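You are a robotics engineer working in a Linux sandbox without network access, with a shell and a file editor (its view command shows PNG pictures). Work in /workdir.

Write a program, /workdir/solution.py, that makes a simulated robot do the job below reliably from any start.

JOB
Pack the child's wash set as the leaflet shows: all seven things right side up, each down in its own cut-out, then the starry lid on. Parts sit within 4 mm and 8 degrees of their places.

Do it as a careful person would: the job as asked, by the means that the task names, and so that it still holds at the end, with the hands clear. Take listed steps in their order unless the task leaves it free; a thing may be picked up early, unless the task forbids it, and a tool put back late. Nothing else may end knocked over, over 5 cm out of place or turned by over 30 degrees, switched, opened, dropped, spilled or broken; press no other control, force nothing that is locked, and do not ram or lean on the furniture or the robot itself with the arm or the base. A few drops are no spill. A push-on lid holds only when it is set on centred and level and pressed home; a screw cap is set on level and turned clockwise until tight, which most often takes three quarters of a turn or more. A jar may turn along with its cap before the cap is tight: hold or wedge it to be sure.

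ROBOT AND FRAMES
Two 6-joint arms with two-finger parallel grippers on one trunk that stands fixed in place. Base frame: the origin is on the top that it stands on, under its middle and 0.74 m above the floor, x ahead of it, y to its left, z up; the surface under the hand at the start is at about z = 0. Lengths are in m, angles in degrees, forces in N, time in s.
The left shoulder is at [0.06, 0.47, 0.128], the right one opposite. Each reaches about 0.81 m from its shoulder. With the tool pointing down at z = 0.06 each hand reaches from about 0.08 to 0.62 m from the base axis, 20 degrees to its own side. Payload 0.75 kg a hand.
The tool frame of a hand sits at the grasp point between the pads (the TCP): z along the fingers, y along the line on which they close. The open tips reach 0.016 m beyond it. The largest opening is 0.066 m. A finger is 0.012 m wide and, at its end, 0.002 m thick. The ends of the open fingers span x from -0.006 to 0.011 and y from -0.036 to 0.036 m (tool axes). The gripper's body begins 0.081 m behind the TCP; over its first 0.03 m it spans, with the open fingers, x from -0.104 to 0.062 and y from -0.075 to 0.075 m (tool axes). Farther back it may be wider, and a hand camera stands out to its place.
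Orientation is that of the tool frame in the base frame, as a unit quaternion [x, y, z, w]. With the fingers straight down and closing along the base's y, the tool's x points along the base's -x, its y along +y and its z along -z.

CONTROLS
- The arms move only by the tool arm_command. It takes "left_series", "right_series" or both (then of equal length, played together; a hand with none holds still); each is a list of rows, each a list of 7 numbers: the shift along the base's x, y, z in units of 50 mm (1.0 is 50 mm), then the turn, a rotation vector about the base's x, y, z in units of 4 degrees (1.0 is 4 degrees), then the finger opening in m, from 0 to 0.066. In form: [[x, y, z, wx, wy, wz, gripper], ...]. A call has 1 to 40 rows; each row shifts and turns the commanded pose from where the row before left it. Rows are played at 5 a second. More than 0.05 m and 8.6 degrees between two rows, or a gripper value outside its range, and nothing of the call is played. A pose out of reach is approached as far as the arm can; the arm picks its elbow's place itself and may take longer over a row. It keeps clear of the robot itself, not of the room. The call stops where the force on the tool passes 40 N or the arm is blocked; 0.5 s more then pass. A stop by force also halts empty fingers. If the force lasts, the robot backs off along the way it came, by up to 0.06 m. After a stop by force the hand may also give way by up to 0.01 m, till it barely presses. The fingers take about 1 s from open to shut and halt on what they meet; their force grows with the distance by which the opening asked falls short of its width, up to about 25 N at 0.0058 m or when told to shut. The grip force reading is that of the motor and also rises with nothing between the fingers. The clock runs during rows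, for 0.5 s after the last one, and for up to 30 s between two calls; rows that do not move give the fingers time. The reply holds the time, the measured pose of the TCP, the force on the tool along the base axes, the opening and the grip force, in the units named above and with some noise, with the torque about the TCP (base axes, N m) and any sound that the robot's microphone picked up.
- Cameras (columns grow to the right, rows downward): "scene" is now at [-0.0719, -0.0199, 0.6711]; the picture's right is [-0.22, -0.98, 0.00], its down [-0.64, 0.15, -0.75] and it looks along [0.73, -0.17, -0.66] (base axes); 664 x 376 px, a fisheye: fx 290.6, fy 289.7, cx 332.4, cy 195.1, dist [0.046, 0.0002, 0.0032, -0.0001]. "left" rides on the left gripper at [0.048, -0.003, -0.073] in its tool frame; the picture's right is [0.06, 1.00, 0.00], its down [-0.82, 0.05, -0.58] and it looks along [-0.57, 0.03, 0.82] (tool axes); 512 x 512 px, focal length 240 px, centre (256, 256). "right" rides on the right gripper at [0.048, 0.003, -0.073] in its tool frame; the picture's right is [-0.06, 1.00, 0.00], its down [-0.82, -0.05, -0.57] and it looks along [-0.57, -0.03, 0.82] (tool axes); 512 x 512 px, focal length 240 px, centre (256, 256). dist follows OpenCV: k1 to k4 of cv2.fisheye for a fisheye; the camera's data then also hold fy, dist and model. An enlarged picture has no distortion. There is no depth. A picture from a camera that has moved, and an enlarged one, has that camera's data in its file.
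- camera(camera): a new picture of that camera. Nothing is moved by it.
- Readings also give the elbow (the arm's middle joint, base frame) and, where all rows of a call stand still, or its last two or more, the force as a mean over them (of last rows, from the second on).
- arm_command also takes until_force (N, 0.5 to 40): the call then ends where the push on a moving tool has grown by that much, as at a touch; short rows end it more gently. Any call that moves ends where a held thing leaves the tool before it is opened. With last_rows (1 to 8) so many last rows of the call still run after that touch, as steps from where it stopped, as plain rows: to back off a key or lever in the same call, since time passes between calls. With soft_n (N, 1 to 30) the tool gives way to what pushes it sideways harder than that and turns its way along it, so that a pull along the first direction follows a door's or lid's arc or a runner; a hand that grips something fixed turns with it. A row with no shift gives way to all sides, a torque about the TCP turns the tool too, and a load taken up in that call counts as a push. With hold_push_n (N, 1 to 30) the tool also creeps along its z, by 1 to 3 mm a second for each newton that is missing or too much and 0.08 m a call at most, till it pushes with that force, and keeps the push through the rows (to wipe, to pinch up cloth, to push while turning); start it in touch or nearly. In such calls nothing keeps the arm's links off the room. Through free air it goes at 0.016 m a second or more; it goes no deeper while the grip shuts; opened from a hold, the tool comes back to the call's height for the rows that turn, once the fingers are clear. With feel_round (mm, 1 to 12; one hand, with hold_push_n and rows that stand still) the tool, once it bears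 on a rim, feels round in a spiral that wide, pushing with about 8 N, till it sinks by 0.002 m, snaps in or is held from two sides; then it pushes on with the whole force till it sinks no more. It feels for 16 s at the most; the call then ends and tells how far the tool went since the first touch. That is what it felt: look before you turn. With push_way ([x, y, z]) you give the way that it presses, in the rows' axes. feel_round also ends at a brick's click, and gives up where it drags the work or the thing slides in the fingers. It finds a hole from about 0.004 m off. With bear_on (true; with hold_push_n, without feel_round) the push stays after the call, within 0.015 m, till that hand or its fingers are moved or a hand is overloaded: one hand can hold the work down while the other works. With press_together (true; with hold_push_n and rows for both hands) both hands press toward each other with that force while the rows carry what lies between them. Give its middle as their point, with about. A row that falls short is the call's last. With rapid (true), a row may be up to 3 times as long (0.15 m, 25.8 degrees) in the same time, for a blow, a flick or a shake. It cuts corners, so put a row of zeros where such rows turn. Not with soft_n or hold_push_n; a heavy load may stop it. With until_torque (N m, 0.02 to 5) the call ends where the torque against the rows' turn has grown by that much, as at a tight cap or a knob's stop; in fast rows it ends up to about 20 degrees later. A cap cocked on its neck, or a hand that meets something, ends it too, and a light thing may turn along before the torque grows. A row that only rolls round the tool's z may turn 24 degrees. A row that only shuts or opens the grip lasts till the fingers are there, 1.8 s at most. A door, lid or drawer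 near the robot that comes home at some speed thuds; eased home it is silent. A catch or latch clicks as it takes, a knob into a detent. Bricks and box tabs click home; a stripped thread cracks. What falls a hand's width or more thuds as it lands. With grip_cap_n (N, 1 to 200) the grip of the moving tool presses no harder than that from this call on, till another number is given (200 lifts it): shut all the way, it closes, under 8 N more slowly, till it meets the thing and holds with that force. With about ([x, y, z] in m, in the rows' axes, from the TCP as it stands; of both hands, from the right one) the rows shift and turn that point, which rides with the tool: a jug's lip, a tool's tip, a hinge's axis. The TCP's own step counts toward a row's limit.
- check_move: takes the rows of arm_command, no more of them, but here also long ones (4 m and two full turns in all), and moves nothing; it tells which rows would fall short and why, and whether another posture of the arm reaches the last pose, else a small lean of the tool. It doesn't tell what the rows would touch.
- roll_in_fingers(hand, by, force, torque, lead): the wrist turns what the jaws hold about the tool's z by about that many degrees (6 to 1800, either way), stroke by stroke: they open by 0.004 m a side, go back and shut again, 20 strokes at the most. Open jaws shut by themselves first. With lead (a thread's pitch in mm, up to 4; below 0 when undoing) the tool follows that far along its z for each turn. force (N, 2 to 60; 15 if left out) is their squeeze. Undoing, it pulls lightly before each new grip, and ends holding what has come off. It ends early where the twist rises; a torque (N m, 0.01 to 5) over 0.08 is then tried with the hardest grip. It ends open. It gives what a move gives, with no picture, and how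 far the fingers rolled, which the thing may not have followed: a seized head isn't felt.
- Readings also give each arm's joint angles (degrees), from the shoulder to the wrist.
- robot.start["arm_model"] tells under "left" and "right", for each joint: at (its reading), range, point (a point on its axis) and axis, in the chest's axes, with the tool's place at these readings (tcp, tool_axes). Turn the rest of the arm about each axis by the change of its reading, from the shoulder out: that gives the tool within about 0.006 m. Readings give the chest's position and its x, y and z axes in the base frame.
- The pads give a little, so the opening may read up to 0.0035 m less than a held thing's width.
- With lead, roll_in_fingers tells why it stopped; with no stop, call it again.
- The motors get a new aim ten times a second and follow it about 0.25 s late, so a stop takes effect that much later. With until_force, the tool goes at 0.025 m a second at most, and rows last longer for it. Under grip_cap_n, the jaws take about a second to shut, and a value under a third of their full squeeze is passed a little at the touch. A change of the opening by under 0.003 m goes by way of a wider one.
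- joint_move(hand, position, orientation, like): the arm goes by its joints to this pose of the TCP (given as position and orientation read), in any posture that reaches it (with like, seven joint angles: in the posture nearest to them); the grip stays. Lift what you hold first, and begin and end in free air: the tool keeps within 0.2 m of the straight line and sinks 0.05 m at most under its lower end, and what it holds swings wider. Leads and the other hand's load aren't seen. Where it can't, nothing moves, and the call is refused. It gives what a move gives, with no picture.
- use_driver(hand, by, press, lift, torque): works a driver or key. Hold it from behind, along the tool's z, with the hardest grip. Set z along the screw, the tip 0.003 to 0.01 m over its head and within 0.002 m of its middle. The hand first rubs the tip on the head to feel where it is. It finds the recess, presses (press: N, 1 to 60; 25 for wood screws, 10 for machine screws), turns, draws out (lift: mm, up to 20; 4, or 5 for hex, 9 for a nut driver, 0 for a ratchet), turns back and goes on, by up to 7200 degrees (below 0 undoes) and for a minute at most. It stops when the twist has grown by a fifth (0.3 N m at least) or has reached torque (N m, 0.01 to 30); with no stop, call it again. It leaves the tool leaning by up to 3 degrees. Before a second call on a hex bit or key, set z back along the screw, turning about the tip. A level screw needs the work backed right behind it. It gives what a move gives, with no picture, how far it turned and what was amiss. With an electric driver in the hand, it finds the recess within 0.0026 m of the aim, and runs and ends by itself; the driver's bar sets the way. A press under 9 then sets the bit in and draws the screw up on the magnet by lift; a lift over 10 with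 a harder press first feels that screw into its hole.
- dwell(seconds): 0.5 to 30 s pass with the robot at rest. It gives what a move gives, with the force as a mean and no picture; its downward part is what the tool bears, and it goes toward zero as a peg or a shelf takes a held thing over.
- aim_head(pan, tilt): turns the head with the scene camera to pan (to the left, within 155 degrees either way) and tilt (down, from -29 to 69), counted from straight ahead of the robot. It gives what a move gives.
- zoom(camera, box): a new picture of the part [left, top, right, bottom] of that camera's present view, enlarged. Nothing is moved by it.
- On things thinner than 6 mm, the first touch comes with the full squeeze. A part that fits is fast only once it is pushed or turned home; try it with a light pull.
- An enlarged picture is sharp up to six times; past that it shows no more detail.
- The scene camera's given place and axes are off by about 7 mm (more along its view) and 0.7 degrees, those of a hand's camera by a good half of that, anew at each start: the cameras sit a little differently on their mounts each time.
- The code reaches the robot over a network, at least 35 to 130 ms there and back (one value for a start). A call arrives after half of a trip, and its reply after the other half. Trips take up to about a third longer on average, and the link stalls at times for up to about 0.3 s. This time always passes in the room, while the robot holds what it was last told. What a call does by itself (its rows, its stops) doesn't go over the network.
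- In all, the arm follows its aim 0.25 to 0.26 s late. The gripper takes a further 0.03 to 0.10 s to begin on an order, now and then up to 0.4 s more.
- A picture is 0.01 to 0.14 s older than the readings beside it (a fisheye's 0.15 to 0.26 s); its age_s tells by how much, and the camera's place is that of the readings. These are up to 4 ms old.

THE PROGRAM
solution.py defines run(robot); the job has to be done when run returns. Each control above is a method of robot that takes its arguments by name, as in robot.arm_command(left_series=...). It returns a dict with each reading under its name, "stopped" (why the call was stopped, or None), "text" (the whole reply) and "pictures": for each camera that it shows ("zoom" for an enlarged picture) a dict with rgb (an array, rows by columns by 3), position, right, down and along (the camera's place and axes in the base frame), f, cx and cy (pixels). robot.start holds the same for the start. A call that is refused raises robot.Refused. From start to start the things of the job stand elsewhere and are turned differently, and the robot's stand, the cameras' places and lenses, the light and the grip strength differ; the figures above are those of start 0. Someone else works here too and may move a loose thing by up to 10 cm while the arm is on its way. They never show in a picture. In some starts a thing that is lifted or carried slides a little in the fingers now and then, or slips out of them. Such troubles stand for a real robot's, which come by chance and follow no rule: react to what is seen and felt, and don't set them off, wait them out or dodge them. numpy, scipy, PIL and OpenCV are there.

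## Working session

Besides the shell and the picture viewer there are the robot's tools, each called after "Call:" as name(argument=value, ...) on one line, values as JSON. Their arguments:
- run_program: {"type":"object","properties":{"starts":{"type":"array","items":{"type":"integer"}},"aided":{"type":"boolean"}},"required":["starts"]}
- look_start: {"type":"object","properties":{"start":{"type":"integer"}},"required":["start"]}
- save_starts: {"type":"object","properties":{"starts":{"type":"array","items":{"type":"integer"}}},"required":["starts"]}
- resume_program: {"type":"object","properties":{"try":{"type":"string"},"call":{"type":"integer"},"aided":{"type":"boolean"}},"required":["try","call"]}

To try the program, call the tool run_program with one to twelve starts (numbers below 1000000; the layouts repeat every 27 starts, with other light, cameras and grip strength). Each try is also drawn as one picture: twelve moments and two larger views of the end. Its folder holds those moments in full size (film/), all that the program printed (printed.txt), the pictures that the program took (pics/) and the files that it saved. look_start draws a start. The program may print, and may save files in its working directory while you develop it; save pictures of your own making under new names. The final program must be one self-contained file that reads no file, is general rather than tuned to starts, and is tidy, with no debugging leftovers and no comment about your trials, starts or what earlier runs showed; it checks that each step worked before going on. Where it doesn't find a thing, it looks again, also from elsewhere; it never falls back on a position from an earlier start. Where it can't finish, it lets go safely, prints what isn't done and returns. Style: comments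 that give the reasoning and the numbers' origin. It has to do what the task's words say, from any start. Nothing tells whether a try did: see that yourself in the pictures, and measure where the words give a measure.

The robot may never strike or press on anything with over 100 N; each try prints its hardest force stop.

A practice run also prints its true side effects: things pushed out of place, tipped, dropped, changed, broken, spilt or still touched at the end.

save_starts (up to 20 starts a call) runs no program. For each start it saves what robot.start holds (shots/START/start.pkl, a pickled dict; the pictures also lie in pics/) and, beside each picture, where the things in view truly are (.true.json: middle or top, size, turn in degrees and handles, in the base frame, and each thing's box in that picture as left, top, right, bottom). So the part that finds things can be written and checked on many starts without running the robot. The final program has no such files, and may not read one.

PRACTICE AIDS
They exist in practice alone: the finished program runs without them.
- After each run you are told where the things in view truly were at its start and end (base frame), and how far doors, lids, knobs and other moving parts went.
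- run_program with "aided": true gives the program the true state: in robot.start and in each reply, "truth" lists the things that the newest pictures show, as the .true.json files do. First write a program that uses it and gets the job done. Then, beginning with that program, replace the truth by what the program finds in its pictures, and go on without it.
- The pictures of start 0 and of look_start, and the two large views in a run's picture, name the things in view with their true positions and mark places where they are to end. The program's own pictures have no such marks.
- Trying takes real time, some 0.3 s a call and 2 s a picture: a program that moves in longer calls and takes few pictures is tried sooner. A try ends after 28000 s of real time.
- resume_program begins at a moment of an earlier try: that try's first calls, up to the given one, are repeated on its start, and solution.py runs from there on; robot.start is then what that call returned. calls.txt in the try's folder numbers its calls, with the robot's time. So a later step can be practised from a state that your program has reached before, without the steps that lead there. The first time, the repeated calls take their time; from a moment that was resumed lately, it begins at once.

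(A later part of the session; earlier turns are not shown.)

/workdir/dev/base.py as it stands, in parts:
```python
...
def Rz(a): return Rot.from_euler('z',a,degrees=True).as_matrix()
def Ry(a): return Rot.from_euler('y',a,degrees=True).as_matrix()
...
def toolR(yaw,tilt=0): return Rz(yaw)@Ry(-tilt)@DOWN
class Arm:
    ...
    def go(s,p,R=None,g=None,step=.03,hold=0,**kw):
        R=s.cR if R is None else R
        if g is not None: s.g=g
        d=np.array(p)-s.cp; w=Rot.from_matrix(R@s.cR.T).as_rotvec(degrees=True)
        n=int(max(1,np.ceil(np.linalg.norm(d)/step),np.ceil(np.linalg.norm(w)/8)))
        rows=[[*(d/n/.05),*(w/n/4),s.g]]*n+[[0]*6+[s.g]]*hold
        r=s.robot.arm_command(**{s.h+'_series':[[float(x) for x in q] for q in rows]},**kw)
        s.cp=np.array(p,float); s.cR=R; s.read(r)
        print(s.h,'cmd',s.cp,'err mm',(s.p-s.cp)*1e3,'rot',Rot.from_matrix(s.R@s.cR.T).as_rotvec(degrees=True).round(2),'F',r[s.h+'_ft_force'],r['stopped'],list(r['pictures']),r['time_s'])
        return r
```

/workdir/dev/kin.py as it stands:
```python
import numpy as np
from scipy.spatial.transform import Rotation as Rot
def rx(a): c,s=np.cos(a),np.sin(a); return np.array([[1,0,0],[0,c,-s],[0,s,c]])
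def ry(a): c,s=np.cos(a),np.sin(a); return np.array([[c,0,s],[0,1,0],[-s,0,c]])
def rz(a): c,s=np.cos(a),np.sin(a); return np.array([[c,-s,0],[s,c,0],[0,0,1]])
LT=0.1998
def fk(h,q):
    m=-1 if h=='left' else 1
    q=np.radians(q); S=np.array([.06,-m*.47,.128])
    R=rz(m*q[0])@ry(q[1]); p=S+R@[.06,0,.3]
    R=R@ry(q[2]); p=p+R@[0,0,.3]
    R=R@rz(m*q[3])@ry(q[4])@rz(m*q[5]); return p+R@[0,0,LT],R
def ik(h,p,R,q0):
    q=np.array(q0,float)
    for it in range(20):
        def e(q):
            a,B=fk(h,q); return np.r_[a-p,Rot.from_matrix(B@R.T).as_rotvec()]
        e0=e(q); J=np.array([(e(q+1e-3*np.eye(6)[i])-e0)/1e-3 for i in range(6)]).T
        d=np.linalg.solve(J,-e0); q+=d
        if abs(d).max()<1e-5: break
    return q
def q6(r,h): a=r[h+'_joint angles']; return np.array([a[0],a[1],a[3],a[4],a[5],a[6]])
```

```bash
cd /workdir; cat > tmp/ana.py <<'EOF'
import sys; sys.path.insert(0,'dev')
from base import *; from kin import *
np.set_printoptions(precision=2,suppress=True,linewidth=200,formatter={'float':lambda x:'%6.2f'%x})
log=pickle.load(open(sys.argv[1]+'/log.pkl','rb'))
for tag,h,qc,r in log:
    q=ik(h,r[h+'_position'],Rot.from_quat(r[h+'_orientation']).as_matrix(),qc)
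    if tag=='s': q0=qc; print(h,qc)
    print(tag[:3],'%5.2f'%(qc-q0)[0],q-qc,(q6(r,h)-qc)[3:],((r[h+'_position']-fk(h,qc)[0])*1e3))
EOF
python3 tmp/ana.py runs/006_start24
```

```text
left [ 57.26  29.95  67.37  -0.00  82.68  57.26]
s  0.00 [ -0.03  -0.82   2.24  -0.34  -0.69  -0.10] [ -0.30  -0.58  -0.26] [ -2.50   6.60  -4.50]
swe -0.25 [  0.20  -0.53   1.91  -0.13  -0.46   0.03] [ -0.15  -0.33  -0.01] [ -4.51   4.57  -5.30]
swe -0.50 [  0.46  -0.26   2.05  -0.40  -0.59   0.37] [ -0.30  -0.48   0.24] [ -5.70   3.89  -8.43]
swe -0.75 [  0.51   0.01   2.11  -0.25  -0.66   0.31] [ -0.25  -0.63   0.39] [ -6.49   3.37 -11.19]
swe -1.00 [  0.54   0.23   1.96  -0.26  -0.42   0.37] [ -0.20  -0.28   0.34] [ -6.76   3.30 -12.40]
swe -1.25 [  0.50   0.46   2.04  -0.26  -0.85   0.38] [ -0.25  -0.73   0.39] [ -5.82   2.39 -14.94]
swe -1.50 [  0.43   0.52   1.96  -0.16  -0.87   0.33] [ -0.20  -0.88   0.34] [ -5.37   2.03 -15.01]
swe -1.75 [  0.44   0.76   1.65  -0.09  -0.19   0.35] [ -0.05  -0.23   0.19] [ -6.20   2.62 -15.72]
swe -2.00 [  0.45   0.92   1.80  -0.20  -0.43   0.29] [ -0.10  -0.38   0.24] [ -5.71   2.47 -17.96]
swe -1.75 [  0.19   0.47   1.69  -0.45  -1.04   0.16] [ -0.45  -0.93   0.09] [ -1.80   2.32 -13.12]
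swe -1.50 [ -0.04   0.22   1.44  -0.55  -0.49  -0.11] [ -0.40  -0.38  -0.16] [ -0.37   4.53  -9.61]
swe -1.25 [ -0.29  -0.03   1.18  -0.32  -0.82  -0.31] [ -0.25  -0.63  -0.41] [  1.98   3.59  -5.94]
swe -1.00 [ -0.09  -0.16   1.21  -0.53  -0.72  -0.11] [ -0.50  -0.78  -0.16] [  0.84   3.40  -4.90]
swe -0.75 [ -0.29  -0.49   1.12  -0.43  -0.54  -0.25] [ -0.45  -0.43  -0.31] [  1.91   4.47  -1.59]
swe -0.50 [ -0.15  -0.71   1.20  -0.54  -0.76  -0.12] [ -0.50  -0.78  -0.16] [  1.40   3.59  -0.03]
swe -0.25 [ -0.24  -0.51   1.20  -0.36  -0.48  -0.15] [ -0.35  -0.43  -0.21] [  0.99   4.57  -1.80]
swe  0.00 [ -0.20  -0.66   1.01  -0.39  -0.60  -0.15] [ -0.40  -0.58  -0.16] [  1.50   3.40   0.50]
swe  0.25 [ -0.04  -0.82   1.21  -0.60  -0.81   0.01] [ -0.65  -0.83  -0.01] [  0.92   3.09   0.86]
swe  0.50 [ -0.21  -0.66   1.02  -0.47  -0.63  -0.10] [ -0.40  -0.48  -0.26] [  1.84   3.53   0.38]
swe  0.75 [ -0.09  -0.74   1.00  -0.57  -0.65  -0.01] [ -0.55  -0.73  -0.01] [  1.38   3.03   1.17]
swe  1.00 [ -0.18  -0.64   1.07  -0.49  -0.55  -0.02] [ -0.40  -0.48  -0.06] [  1.42   3.78   0.01]
swe  1.25 [ -0.11  -0.63   0.90  -0.60  -0.68   0.14] [ -0.55  -0.63   0.09] [  1.87   2.69   0.72]
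swe  1.50 [ -0.12  -0.65   0.99  -0.54  -0.65   0.20] [ -0.40  -0.58   0.04] [  1.52   3.06   0.50]
swe  1.25 [  0.10  -0.38   1.24  -0.28  -0.68   0.30] [ -0.25  -0.63   0.29] [ -1.43   2.59  -3.08]
swe  1.00 [  0.34  -0.10   1.43  -0.44  -0.37   0.60] [ -0.50  -0.38   0.54] [ -3.78   3.48  -6.29]
swe  0.75 [  0.46   0.10   1.75  -0.22  -0.56   0.61] [ -0.25  -0.53   0.59] [ -5.72   3.23  -9.73]
swe  0.50 [  0.52   0.38   1.89  -0.22  -0.50   0.71] [ -0.30  -0.48   0.74] [ -6.66   3.63 -12.82]
swe  0.25 [  0.44   0.57   2.04  -0.16  -0.46   0.66] [ -0.15  -0.43   0.59] [ -6.68   4.49 -15.24]
swe  0.00 [  0.46   0.81   1.89  -0.23  -0.41   0.72] [ -0.20  -0.38   0.64] [ -6.40   4.10 -16.70]
hol  0.00 [  0.44   0.77   1.78  -0.26  -0.42   0.71] [ -0.20  -0.38   0.64] [ -5.90   3.80 -15.80]
hol  0.00 [  0.44   0.66   1.74  -0.30  -0.42   0.71] [ -0.20  -0.38   0.64] [ -5.60   3.70 -14.60]
hol  0.00 [  0.36   0.66   1.59  -0.24  -0.37   0.74] [ -0.20  -0.38   0.64] [ -5.00   3.50 -13.90]
jum -2.00 [  0.44   0.92   1.84  -0.27  -0.37   0.52] [ -0.20  -0.28   0.44] [ -5.61   2.97 -18.16]
jum  0.00 [ -0.22  -0.92   1.38  -0.30  -1.06  -0.18] [ -0.30  -0.88  -0.16] [  1.40   3.20   0.80]
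jum -1.00 [  0.56   0.19   1.78  -0.30  -0.35   0.74] [ -0.20  -0.18   0.74] [ -6.56   2.80 -11.10]
jum -2.00 [  0.35   0.75   2.05  -0.05  -0.55   0.52] [ -0.10  -0.48   0.64] [ -5.81   3.17 -17.86]
jum -1.00 [ -0.21  -0.24   0.96  -0.50  -0.64  -0.01] [ -0.50  -0.58  -0.06] [  2.04   3.30  -2.90]
jum  0.00 [ -0.16  -0.72   1.02  -0.46  -0.86   0.01] [ -0.40  -0.78  -0.06] [  1.90   2.60   1.00]
jum -4.00 [  0.34   0.75   2.13  -0.10  -0.45   0.38] [ -0.10  -0.48   0.34] [ -5.39   2.54 -19.14]
jum  0.00 [ -0.07  -0.57   0.79  -0.45  -0.37  -0.13] [ -0.50  -0.38  -0.16] [  0.80   2.80   0.90]
hol  0.00 [ -0.02  -0.47   0.84  -0.48  -0.27  -0.07] [ -0.40  -0.28  -0.16] [  0.20   3.10  -0.30]
hol  0.00 [  0.03  -0.43   0.88  -0.54  -0.25  -0.02] [ -0.40  -0.28  -0.16] [ -0.10   3.20  -0.80]
hol  0.00 [ -0.02  -0.42   0.94  -0.44  -0.26  -0.07] [ -0.40  -0.28  -0.16] [ -0.20   3.40  -1.20]
dit  0.30 [  0.16  -0.20   1.49  -0.32  -0.45   0.27] [ -0.30  -0.38   0.24] [ -2.76   3.88  -5.95]
dit  0.00 [  0.22   0.26   1.35  -0.39  -0.36   0.28] [ -0.40  -0.48   0.24] [ -2.90   3.50  -9.20]
dit  0.30 [  0.14  -0.13   1.60  -0.38  -0.52   0.38] [ -0.30  -0.48   0.24] [ -2.56   4.28  -7.05]
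left [ 26.57 -13.03 125.36  -0.00  67.67  -3.43]
s  0.00 [ -0.44  -0.27  -0.04   0.68   0.54  -0.71] [  0.60   0.53  -0.67] [ -1.50   0.60   1.50]
swe -0.25 [ -0.42  -0.07   0.21   0.88   0.62  -0.78] [  0.85   0.58  -0.72] [ -3.31   0.63  -0.70]
swe -0.50 [ -0.42  -0.18   0.48   0.92   0.78  -0.71] [  1.00   0.73  -0.77] [ -5.20   1.44  -1.54]
swe -0.75 [ -0.51  -0.10   0.69   1.02   0.45  -0.74] [  0.95   0.48  -0.62] [ -5.16   1.52  -3.03]
swe -1.00 [ -0.45  -0.23   1.03   0.92   0.48  -0.44] [  0.90   0.53  -0.57] [ -6.80   2.36  -4.15]
swe -1.25 [ -0.47  -0.07   0.92   0.95   0.62  -0.51] [  0.85   0.58  -0.52] [ -6.72   2.28  -4.51]
swe -1.50 [ -0.31  -0.36   0.97   0.74   0.41  -0.66] [  0.80   0.53  -0.77] [ -6.32   1.97  -3.41]
swe -1.75 [ -0.33  -0.19   0.97   0.80   0.43  -0.86] [  0.75   0.48  -0.92] [ -6.38   1.93  -4.35]
swe -2.00 [ -0.38   0.06   0.77   0.87   0.70  -0.85] [  0.80   0.73  -0.87] [ -6.23   1.86  -4.63]
swe -1.75 [ -0.62  -0.30   0.47   0.59   0.50  -0.97] [  0.55   0.48  -0.92] [ -3.38   2.83  -1.15]
swe -1.50 [ -0.78  -0.48   0.15   0.50   0.45  -1.05] [  0.50   0.43  -1.17] [ -1.32   3.07   1.39]
swe -1.25 [ -1.02  -0.87   0.11   0.62   0.19  -1.20] [  0.65   0.28  -1.42] [ -0.02   3.28   3.59]
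swe -1.00 [ -1.16  -0.97   0.11   0.37   0.24  -1.45] [  0.50   0.33  -1.47] [  0.50   4.66   4.05]
swe -0.75 [ -0.91  -1.03   0.06   0.33   0.26  -1.27] [  0.25   0.28  -1.22] [  0.24   3.52   4.57]
swe -0.50 [ -1.09  -1.11   0.12   0.56   0.16  -1.13] [  0.50   0.23  -1.17] [  0.40   3.54   4.66]
swe -0.25 [ -0.93  -1.04   0.07   0.23   0.32  -0.94] [  0.25   0.38  -1.12] [  0.29   3.93   4.50]
swe  0.00 [ -1.19  -1.13   0.12   0.62   0.32  -1.21] [  0.50   0.43  -1.17] [  0.10   3.90   4.70]
swe  0.25 [ -1.08  -1.10   0.11   0.40   0.35  -1.11] [  0.35   0.48  -1.12] [  0.13   4.04   4.56]
swe  0.50 [ -0.84  -1.04  -0.01   0.06   0.39  -0.84] [  0.10   0.43  -1.07] [  0.68   3.74   4.88]
swe  0.75 [ -1.08  -1.06   0.06   0.60   0.38  -1.13] [  0.55   0.38  -1.12] [  0.15   3.22   4.66]
swe  1.00 [ -1.14  -1.15  -0.04   0.38   0.51  -1.20] [  0.40   0.63  -1.27] [  0.74   3.97   5.50]
swe  1.25 [ -0.91  -1.12   0.02   0.19   0.35  -1.00] [  0.25   0.38  -1.12] [  0.74   3.49   5.00]
swe  1.50 [ -0.86  -1.17   0.16   0.18   0.39  -0.60] [  0.20   0.43  -0.57] [ -0.13   3.67   4.56]
swe  1.25 [ -0.58  -0.79   0.38   0.45   0.66  -0.55] [  0.55   0.68  -0.62] [ -3.16   2.89   2.00]
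swe  1.00 [ -0.39  -0.61   0.68   0.74   0.57  -0.49] [  0.70   0.73  -0.47] [ -5.26   1.97  -0.20]
swe  0.75 [ -0.39  -0.35   0.93   0.77   0.51  -0.41] [  0.75   0.68  -0.42] [ -6.45   2.42  -2.54]
swe  0.50 [ -0.34  -0.18   0.84   0.65   0.66  -0.11] [  0.70   0.73  -0.37] [ -6.42   2.64  -3.02]
swe  0.25 [ -0.29  -0.14   0.71   0.58   0.75  -0.62] [  0.55   0.88  -0.62] [ -6.07   2.44  -2.64]
swe  0.00 [ -0.46  -0.14   0.87   0.77   0.53  -0.77] [  0.80   0.63  -0.97] [ -6.10   2.60  -3.50]
hol  0.00 [ -0.48  -0.32   0.81   0.72   0.54  -0.88] [  0.80   0.63  -1.07] [ -5.70   2.70  -2.40]
hol  0.00 [ -0.58  -0.36   0.74   0.82   0.52  -1.01] [  0.80   0.63  -1.07] [ -5.20   2.60  -1.90]
hol  0.00 [ -0.63  -0.30   0.57   0.81   0.64  -1.07] [  0.80   0.63  -1.07] [ -4.60   2.60  -1.30]
jum -2.00 [ -0.37  -0.14   0.86   0.73   0.71  -0.79] [  0.70   0.73  -0.67] [ -6.53   2.46  -4.13]
jum  0.00 [ -1.12  -1.15   0.10   0.35   0.29  -1.04] [  0.40   0.23  -1.17] [  0.50   4.30   4.90]
jum -1.00 [ -0.35  -0.26   1.03   0.80   0.52  -0.54] [  0.80   0.53  -0.67] [ -7.00   2.36  -4.05]
jum -2.00 [ -0.32  -0.21   1.03   0.70   0.50  -0.73] [  0.70   0.53  -0.87] [ -6.73   2.36  -4.63]
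jum -1.00 [ -1.03  -1.02   0.02   0.47   0.37  -1.11] [  0.40   0.33  -1.07] [  0.10   3.76   4.75]
jum  0.00 [ -0.96  -1.01  -0.06   0.23   0.33  -1.18] [  0.20   0.33  -1.17] [  1.00   3.70   5.00]
jum -4.00 [ -0.76  -0.04   0.91   1.34   0.67  -1.05] [  1.40   0.73  -1.17] [ -6.42   2.39  -5.73]
jum  0.00 [ -1.05  -1.15   0.08   0.35   0.31  -0.97] [  0.20   0.33  -0.97] [  0.40   4.00   5.00]
hol  0.00 [ -0.98  -1.09   0.18   0.42   0.49  -0.93] [  0.40   0.53  -0.97] [ -0.90   4.00   4.20]
hol  0.00 [ -0.88  -1.03   0.19   0.32   0.56  -0.79] [  0.40   0.53  -0.97] [ -1.20   4.00   3.90]
hol  0.00 [ -0.86  -0.97   0.27   0.32   0.41  -0.77] [  0.40   0.53  -0.97] [ -1.20   3.90   3.20]
dit  0.30 [ -0.80  -0.57   0.50   0.54   0.77  -1.02] [  0.50   0.73  -0.97] [ -3.88   4.08   0.33]
dit  0.00 [ -0.70  -0.70   0.53   0.65   0.29  -0.85] [  0.60   0.33  -0.87] [ -2.90   2.70   0.70]
dit  0.30 [ -0.73  -0.66   0.47   0.62   0.64  -0.76] [  0.50   0.63  -0.67] [ -3.58   3.28   0.83]
right [ 53.29  29.36  70.68 -12.10  63.55  37.13]
s  0.00 [  0.09  -0.11   1.01  -0.63  -0.36   0.31] [ -0.70  -0.35   0.27] [ -1.00  -2.90  -4.40]
swe -0.25 [  0.37   0.17   0.58  -0.42   0.11   0.38] [ -0.45   0.20   0.42] [ -3.33  -0.66  -5.06]
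swe -0.50 [  0.43   0.43   0.68  -0.50  -0.02   0.67] [ -0.50  -0.05   0.67] [ -3.54  -0.36  -8.06]
swe -0.75 [  0.40   0.65   0.96  -0.56  -0.29   0.92] [ -0.45  -0.20   0.72] [ -3.42  -0.72 -11.69]
swe -1.00 [  0.36   0.88   1.08  -0.14  -0.19   0.32] [ -0.20  -0.15   0.27] [ -4.57  -0.82 -15.06]
swe -1.25 [  0.37   1.11   1.21  -0.48  -0.57   0.68] [ -0.45  -0.50   0.52] [ -3.40  -0.57 -17.56]
swe -1.50 [  0.31   1.35   1.18  -0.28  -0.27   0.61] [ -0.20  -0.25   0.47] [ -3.90  -1.17 -20.29]
swe -1.75 [  0.34   1.57   0.75  -0.35  -0.12   0.63] [ -0.35  -0.00   0.62] [ -2.97  -0.02 -19.85]
swe -2.00 [  0.36   1.50   0.87  -0.37  -0.12   0.33] [ -0.30  -0.15   0.27] [ -3.32  -0.12 -20.05]
swe -1.75 [  0.06   1.13   0.73  -0.60  -0.68   0.06] [ -0.65  -0.50   0.02] [  0.63  -0.72 -14.55]
swe -1.50 [ -0.17   0.92   0.40  -0.84  -0.43   0.24] [ -0.80  -0.35   0.17] [  3.20  -2.47 -10.49]
swe -1.25 [ -0.22   0.68   0.75  -0.76  -0.63   0.19] [ -0.75  -0.60   0.22] [  2.80  -3.27 -10.16]
swe -1.00 [ -0.13   0.36   0.61  -0.71  -0.76   0.29] [ -0.70  -0.65   0.37] [  2.53  -1.82  -6.06]
swe -0.75 [ -0.10   0.14   0.84  -0.83  -0.85   0.46] [ -0.85  -0.70   0.42] [  2.18  -2.42  -5.19]
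swe -0.50 [ -0.17   0.02   0.44  -0.74  -0.22   0.20] [ -0.80  -0.25   0.17] [  2.36  -3.16  -2.16]
swe -0.25 [ -0.11   0.01   0.26  -0.83  -0.31   0.24] [ -0.75  -0.30   0.12] [  2.77  -2.16  -0.86]
swe  0.00 [ -0.16  -0.10   0.37  -0.99  -0.51   0.23] [ -0.90  -0.45   0.07] [  3.60  -2.50  -0.20]
swe  0.25 [ -0.17  -0.24   0.45  -0.96  -0.65   0.07] [ -0.95  -0.60   0.02] [  3.65  -2.29   0.83]
swe  0.50 [ -0.20  -0.26   0.53  -0.92  -0.60  -0.01] [ -1.00  -0.55  -0.03] [  3.53  -2.84   0.42]
swe  0.75 [ -0.26  -0.25   0.66  -0.61  -0.57  -0.21] [ -0.65  -0.50  -0.28] [  2.83  -3.23  -0.72]
swe  1.00 [ -0.22  -0.39   0.79  -0.67  -0.85  -0.28] [ -0.70  -0.75  -0.23] [  2.85  -2.67   0.10]
swe  1.25 [ -0.14   0.01   0.56  -0.73  -0.13   0.08] [ -0.75  -0.10   0.02] [  1.69  -3.76  -2.82]
swe  1.50 [ -0.14   0.01   0.41  -0.87  -0.19   0.19] [ -0.80  -0.15   0.07] [  2.55  -3.30  -1.87]
swe  1.25 [  0.17   0.31   0.62  -0.64  -0.09   0.52] [ -0.55  -0.10   0.32] [ -1.11  -2.26  -6.12]
swe  1.00 [  0.36   0.46   1.07  -0.43  -0.61   0.69] [ -0.40  -0.35   0.57] [ -3.45  -0.87  -9.90]
swe  0.75 [  0.44   0.68   1.29  -0.61  -0.57   0.91] [ -0.55  -0.40   0.82] [ -4.27  -1.63 -13.32]
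swe  0.50 [  0.55   1.00   1.14  -0.80  -0.20   0.76] [ -0.70  -0.15   0.47] [ -4.87  -1.84 -15.68]
swe  0.25 [  0.41   1.18   0.93  -0.54  -0.24   0.58] [ -0.55  -0.10   0.52] [ -3.85  -1.29 -16.37]
swe  0.00 [  0.33   1.53   0.65  -0.37   0.07   0.59] [ -0.40  -0.05   0.57] [ -3.50  -1.40 -18.40]
hol  0.00 [  0.28   1.34   0.79  -0.46  -0.13   0.58] [ -0.40  -0.05   0.57] [ -2.90  -1.70 -17.20]
hol  0.00 [  0.27   1.37   0.62  -0.55  -0.07   0.70] [ -0.40  -0.15   0.57] [ -2.30  -1.50 -16.50]
hol  0.00 [  0.24   1.22   0.75  -0.47  -0.30   0.66] [ -0.40  -0.15   0.47] [ -2.20  -1.30 -15.70]
jum -2.00 [  0.29   1.40   1.22  -0.58  -0.38   0.99] [ -0.60  -0.35   0.97] [ -2.72  -1.32 -20.85]
jum  0.00 [ -0.26  -0.19   0.24  -0.37  -0.50  -0.33] [ -0.50  -0.45  -0.23] [  3.10  -1.60   1.10]
jum -1.00 [  0.46   1.00   1.16  -0.50  -0.24   0.82] [ -0.50  -0.35   0.87] [ -4.57  -0.92 -16.46]
jum -2.00 [  0.27   1.37   1.22  -0.33  -0.22   0.63] [ -0.30  -0.15   0.67] [ -3.42  -1.52 -20.85]
jum -1.00 [ -0.18   0.38   0.76  -0.75  -0.71   0.03] [ -0.60  -0.65  -0.03] [  2.53  -2.82  -7.16]
jum  0.00 [  0.01  -0.20   0.32  -0.77  -0.57   0.31] [ -0.80  -0.45   0.17] [  2.10  -0.70   1.00]
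jum -4.00 [  0.18   1.57   0.64  -0.18   0.09   0.44] [ -0.20   0.15   0.37] [ -1.39   0.30 -20.12]
jum  0.00 [ -0.19  -0.21   0.34  -0.64  -0.53   0.18] [ -0.60  -0.45   0.07] [  3.10  -1.90   0.90]
hol  0.00 [ -0.15  -0.19   0.57  -0.65  -0.61   0.15] [ -0.60  -0.45   0.07] [  2.40  -2.20  -0.60]
hol  0.00 [ -0.12  -0.11   0.48  -0.65  -0.46   0.16] [ -0.60  -0.45   0.07] [  2.10  -2.20  -1.10]
hol  0.00 [ -0.11  -0.03   0.45  -0.65  -0.33   0.16] [ -0.60  -0.45   0.07] [  1.90  -2.40  -1.70]
dit  0.30 [  0.12   0.57   0.57  -0.67   0.22   0.40] [ -0.70   0.15   0.37] [ -1.13  -3.17  -8.61]
dit  0.00 [  0.01   0.73   0.93  -0.38  -0.39   0.24] [ -0.30  -0.25   0.07] [ -0.90  -2.80 -12.10]
dit  0.30 [  0.18   0.49   0.78  -0.79   0.03   0.53] [ -0.80  -0.05   0.47] [ -1.43  -3.17  -8.91]
```

```bash
cd /workdir; cat dev/base.py dev/kin.py - > solution.py <<'EOF'
def run(robot):
    log=[]
    L=Arm(robot,'left'); Rr=Arm(robot,'right')
    robot.aim_head(pan=5,tilt=55)
    T={t['name']:t for t in robot.camera(camera='scene')['truth']}
    def shot(tag,A,c=None,zoom=None):
        c=c or A.h
        r=robot.camera(camera=c) if zoom is None else robot.zoom(camera=c,box=zoom)
        log.append((tag,A.h,A.r,list(r['pictures'].values())[0])); return log[-1][3]
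    def zoomat(tag,A,c,P,size):
        p=robot.camera(camera=c)['pictures'][c]
        d=np.array(P)-p['position']; x,y,z=d@p['right'],d@p['down'],d@p['along']
        if c=='scene':
            th=np.arctan2(np.hypot(x,y),z); s=th*(1+.046*th*th)/np.hypot(x,y)
        else: s=1/z
        u,v=p['cx']+p['f']*s*x,p['cy']+p['f']*s*y; w=size*p['f']/np.linalg.norm(d)/2
        H,W=p['rgb'].shape[:2]
        shot(tag,A,c,[int(max(0,u-w)),int(max(0,v-w)),int(min(W-1,u+w)),int(min(H-1,v+w))])
    Rr.go([.3,-.4,.2])
    for n,t in T.items():
        if t['size'][0]>.2 or 'column' in n: continue
        c=np.array(t['centre']); az=np.degrees(np.arctan2(c[1]-.47,c[0]-.06))
        for dy in (-110,-20,70):
            R=toolR(az+dy); p=np.r_[c[:2],0]+Rz(az+dy)@[.02,0,.085]
            L.go(p,R); shot(n,L); shot(n+'Z',L,zoom=[126,0,386,260])
    L.go([.3,.3,.2],toolR(0))
    c=np.array(T['starry lid']['centre'])
    for dy,z in ((-60,.2),(0,.13),(60,.2),(120,.1),(30,.3)):
        Rr.go(np.r_[c[:2],z],toolR(dy)); shot('lid',Rr); shot('lidZ',Rr,zoom=[126,0,386,260])
    Rr.go([.3,-.4,.2],toolR(0))
    robot.aim_head(pan=0,tilt=35)
    for A in (L,Rr):
      for g in (.066,.045,.025,.0):
        A.go(A.cp,g=g,hold=4); shot('finger%.3f'%g,A)
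    for yaw in (0,-90):
        for g in (.066,.022):
            L.go([.3,.02,.36],toolR(yaw)@Ry(0),g=g,hold=3)
            zoomat('grip',L,'scene',L.p+[0,0,.06],.28)
    L.go([.3,.02,.4],toolR(0,40),g=.03,hold=3)
    zoomat('grip',L,'scene',L.p+[0,0,.04],.28)
    pickle.dump((T,log),open('log.pkl','wb'))
EOF
sed -i 's/^        print(s.h/        r["stopped"] and print(s.h/' solution.py
```

```text
(no output)
```

Call:
run_program(starts=[18], aided=true)

```text
start 18: the program ran to its end; ended at 97 s after 115 calls; force stops 1, the hardest at 40 N; side effects: none; picture: runs/007_start18/film.png
truly, at the start (base frame, m): wash set box middle [0.211, -0.105, 0.024], turned 3.0 degrees; toothbrush carton middle [0.373, 0.201, 0.011], turned -57.0 degrees; balm tin middle [0.285, 0.223, 0.011], turned 1.0 degrees; tooth gel carton middle [0.442, 0.41, 0.013], turned 59.0 degrees; travel shampoo middle [0.077, 0.113, 0.013], turned -99.0 degrees; honey soap carton middle [0.154, 0.292, 0.012], turned 84.0 degrees; cream tin middle [0.17, 0.054, 0.012], turned 101.0 degrees; bath boat middle [0.407, 0.0, 0.02], turned 65.0 degrees; starry lid middle [0.417, -0.409, 0.024], turned -134.0 degrees; wash set leaflet middle [0.601, 0.016, 0.133], turned -81.0 degrees
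truly, at the end (base frame, m): wash set box middle [0.211, -0.105, 0.024], turned 3.0 degrees; toothbrush carton middle [0.373, 0.201, 0.011], turned -57.0 degrees; balm tin middle [0.285, 0.223, 0.011], turned 1.0 degrees; tooth gel carton middle [0.442, 0.41, 0.013], turned 59.0 degrees; travel shampoo middle [0.077, 0.113, 0.013], turned -99.0 degrees; honey soap carton middle [0.154, 0.292, 0.012], turned 84.0 degrees; cream tin middle [0.17, 0.054, 0.012], turned 101.0 degrees; bath boat middle [0.407, 0.0, 0.02], turned 65.0 degrees; starry lid middle [0.417, -0.409, 0.024], turned -134.0 degrees; wash set leaflet middle [0.601, 0.016, 0.133], turned -81.0 degrees
left cmd [0.1342 0.2893 0.085 ] err mm [356.4131 207.3275   4.9   ] rot [  -1.46    1.01 -120.16] F [3.9, 1.0, 0.6] stopped in row 15 (left hand): the force on the tool passed its limit at 40 N (the readings are from after the stop); the commanded pose is now the measured one [] 37.5
left cmd [0.3 0.3 0.2] err mm [291.  187.3 -85.2] rot [ 2.29  6.61 89.41] F [-10.5, -0.4, -1.9] stopped in row 7 (left hand): the arm was blocked (hand on something outside); the commanded pose is now the measured one [] 53.1
```

```bash
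cd /workdir; cat > dev/mont.py <<'EOF'
import cv2,numpy as np
def mont(ims,cols,size,out='tmp/a.png',labels=None):
    a=[cv2.resize(np.ascontiguousarray(i[...,::-1]),(size,size),interpolation=cv2.INTER_AREA) for i in ims]
    if labels:
        for m,l in zip(a,labels): cv2.putText(m,str(l),(5,18),0,.55,(255,0,255),2)
    while len(a)%cols: a.append(a[0]*0)
    cv2.imwrite(out,np.vstack([np.hstack(a[r:r+cols]) for r in range(0,len(a),cols)]))
EOF
python3 - <<'EOF'
import sys,pickle; sys.path.insert(0,'dev')
from mont import *
T,log=pickle.load(open('runs/007_start18/log.pkl','rb'))
mont([l[3]['rgb'] for l in log if l[0].endswith('Z')][:24],6,330)
mont([l[3]['rgb'] for l in log if l[0]=='grip']+[l[3]['rgb'] for l in log if l[0].startswith('finger')][:4],3,560,'tmp/b.png')
EOF
```

```text
(no output)
```

View /workdir/tmp/a.png

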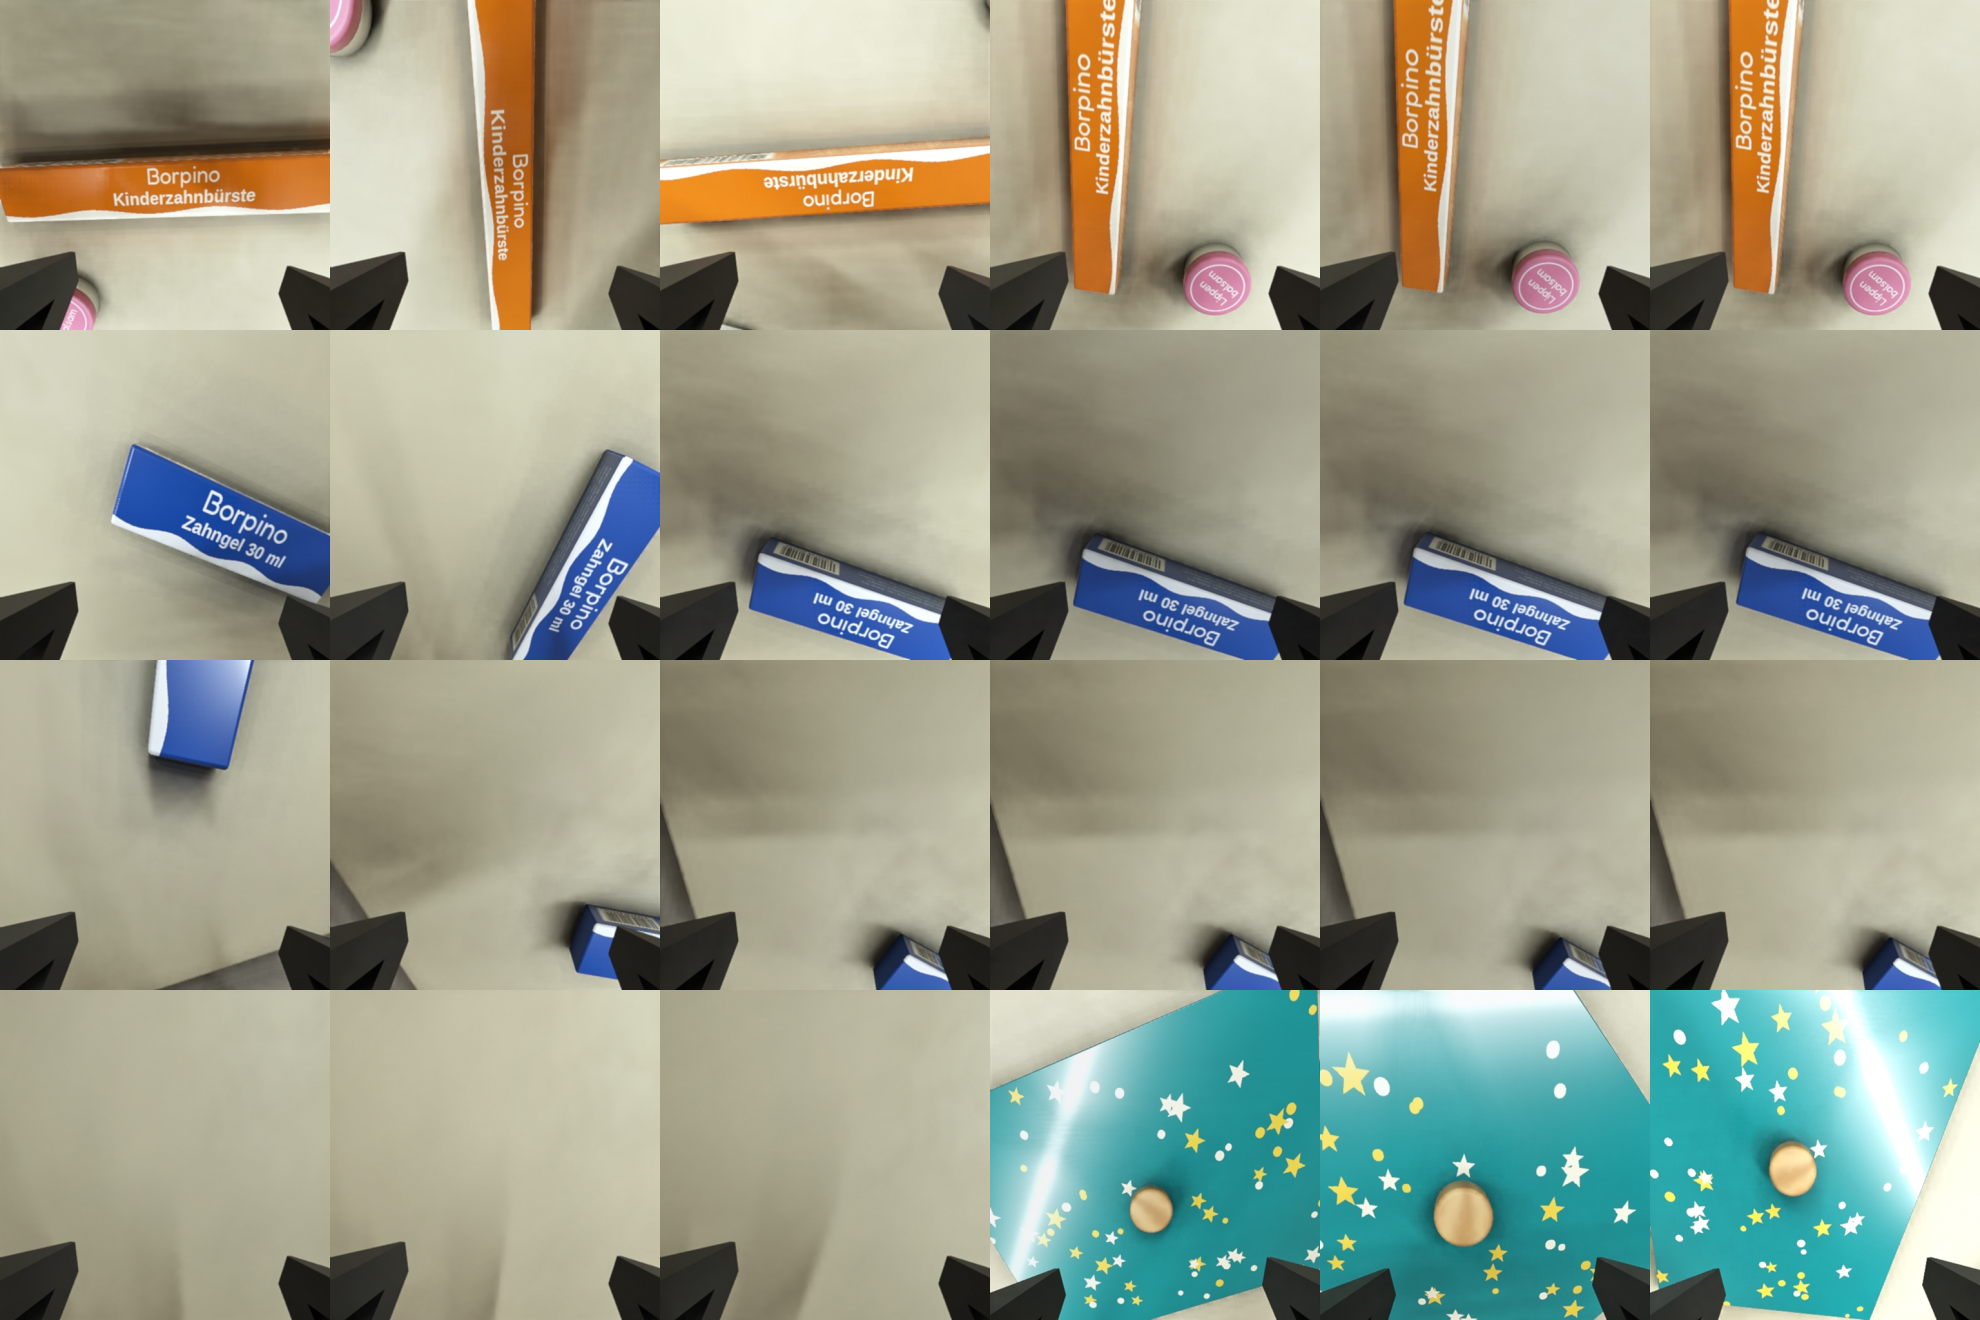

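View /workdir/tmp/b.png

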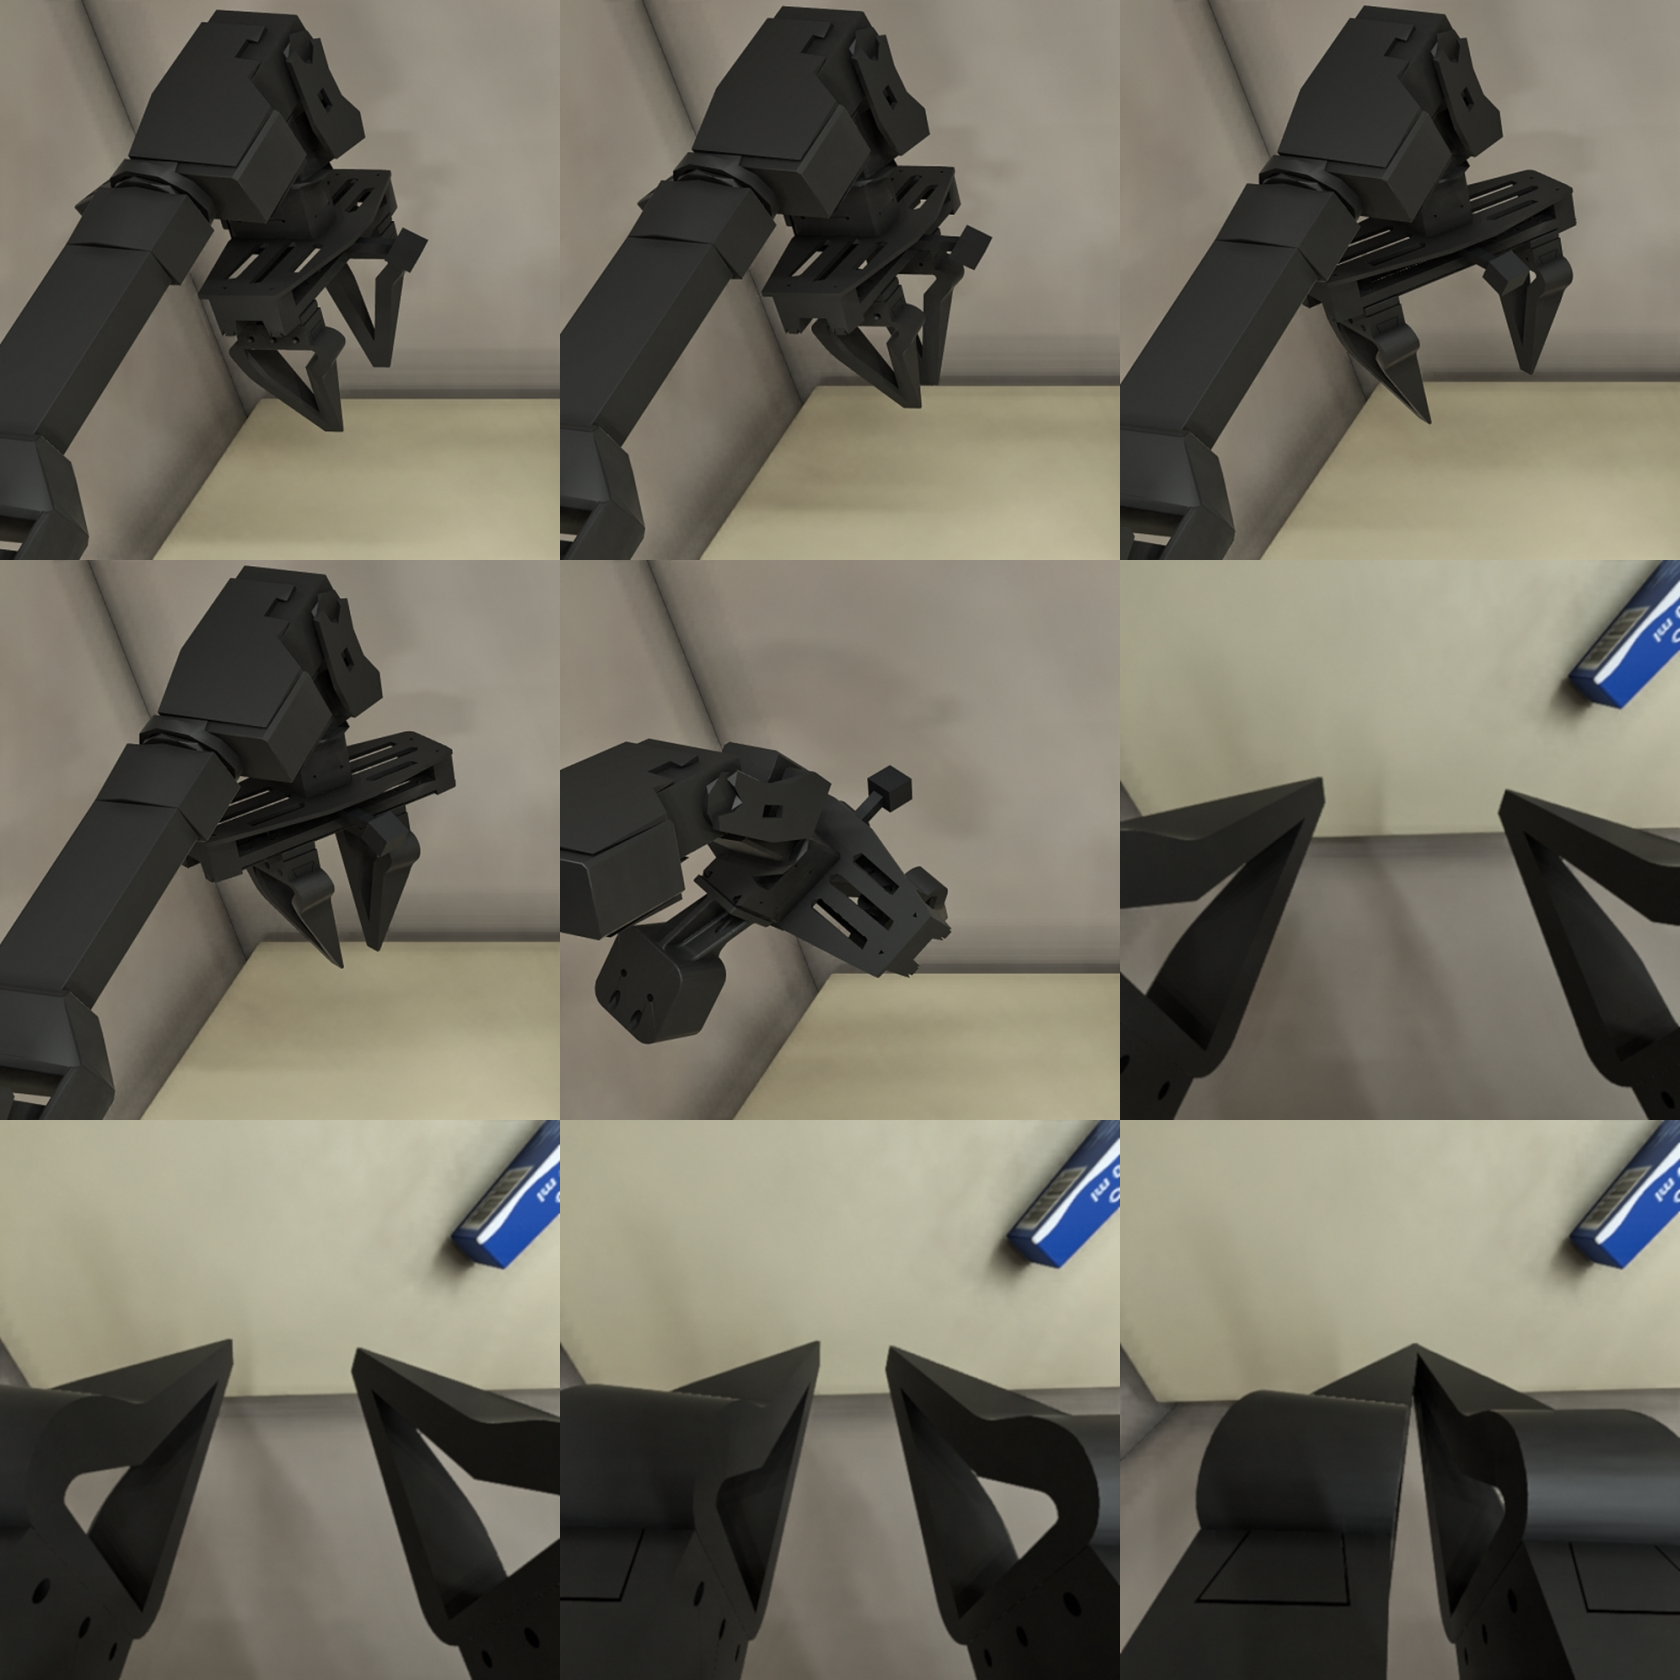

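```bash
cd /workdir; cat > tmp/top.py <<'EOF'
import sys; sys.path.insert(0,'dev')
from base import *; from mont import *
import json
def fish(p,P):
    d=P-p['position']; x,y,z=d@p['right'],d@p['down'],d@p['along']; r=np.hypot(x,y); th=np.arctan2(r,z); k=p['dist']
    s=th*(1+k[0]*th**2+k[1]*th**4+k[2]*th**6+k[3]*th**8)/r
    return np.stack([p['cx']+p['f']*s*x,p['cy']+p['fy']*s*y],-1)
ims=[];sel=[18,8,14,2,24,13,1,17,5]
for i in sel:
    p=pickle.load(open(f'shots/{i}/start.pkl','rb'))['pictures']['scene']
    X,Y=np.meshgrid(np.arange(1.1,-.2,-.002),np.arange(.9,-.4,-.002),indexing='ij')
    uv=fish(p,np.stack([X,Y,0*X],-1)).astype('f4'); im=cv2.remap(p['rgb'],uv[...,0],uv[...,1],cv2.INTER_LINEAR)
    for y in (.5,.6,.7,0): cv2.line(im,(int((.9-y)*500),0),(int((.9-y)*500),650),(255,0,0),1)
    for x in (0,.5,.6,.7,.8): cv2.line(im,(0,int((1.1-x)*500)),(650,int((1.1-x)*500)),(0,0,255),1)
    ims.append(im)
mont(ims,3,600,labels=sel)
EOF
python3 tmp/top.py; ls runs/007_start18/film
```

```text
00_0s.png
01_8s.png
02_20s.png
03_28s.png
04_41s.png
05_55s.png
06_68s.png
07_80s.png
08_86s.png
09_88s.png
10_93s.png
11_97s.png
```

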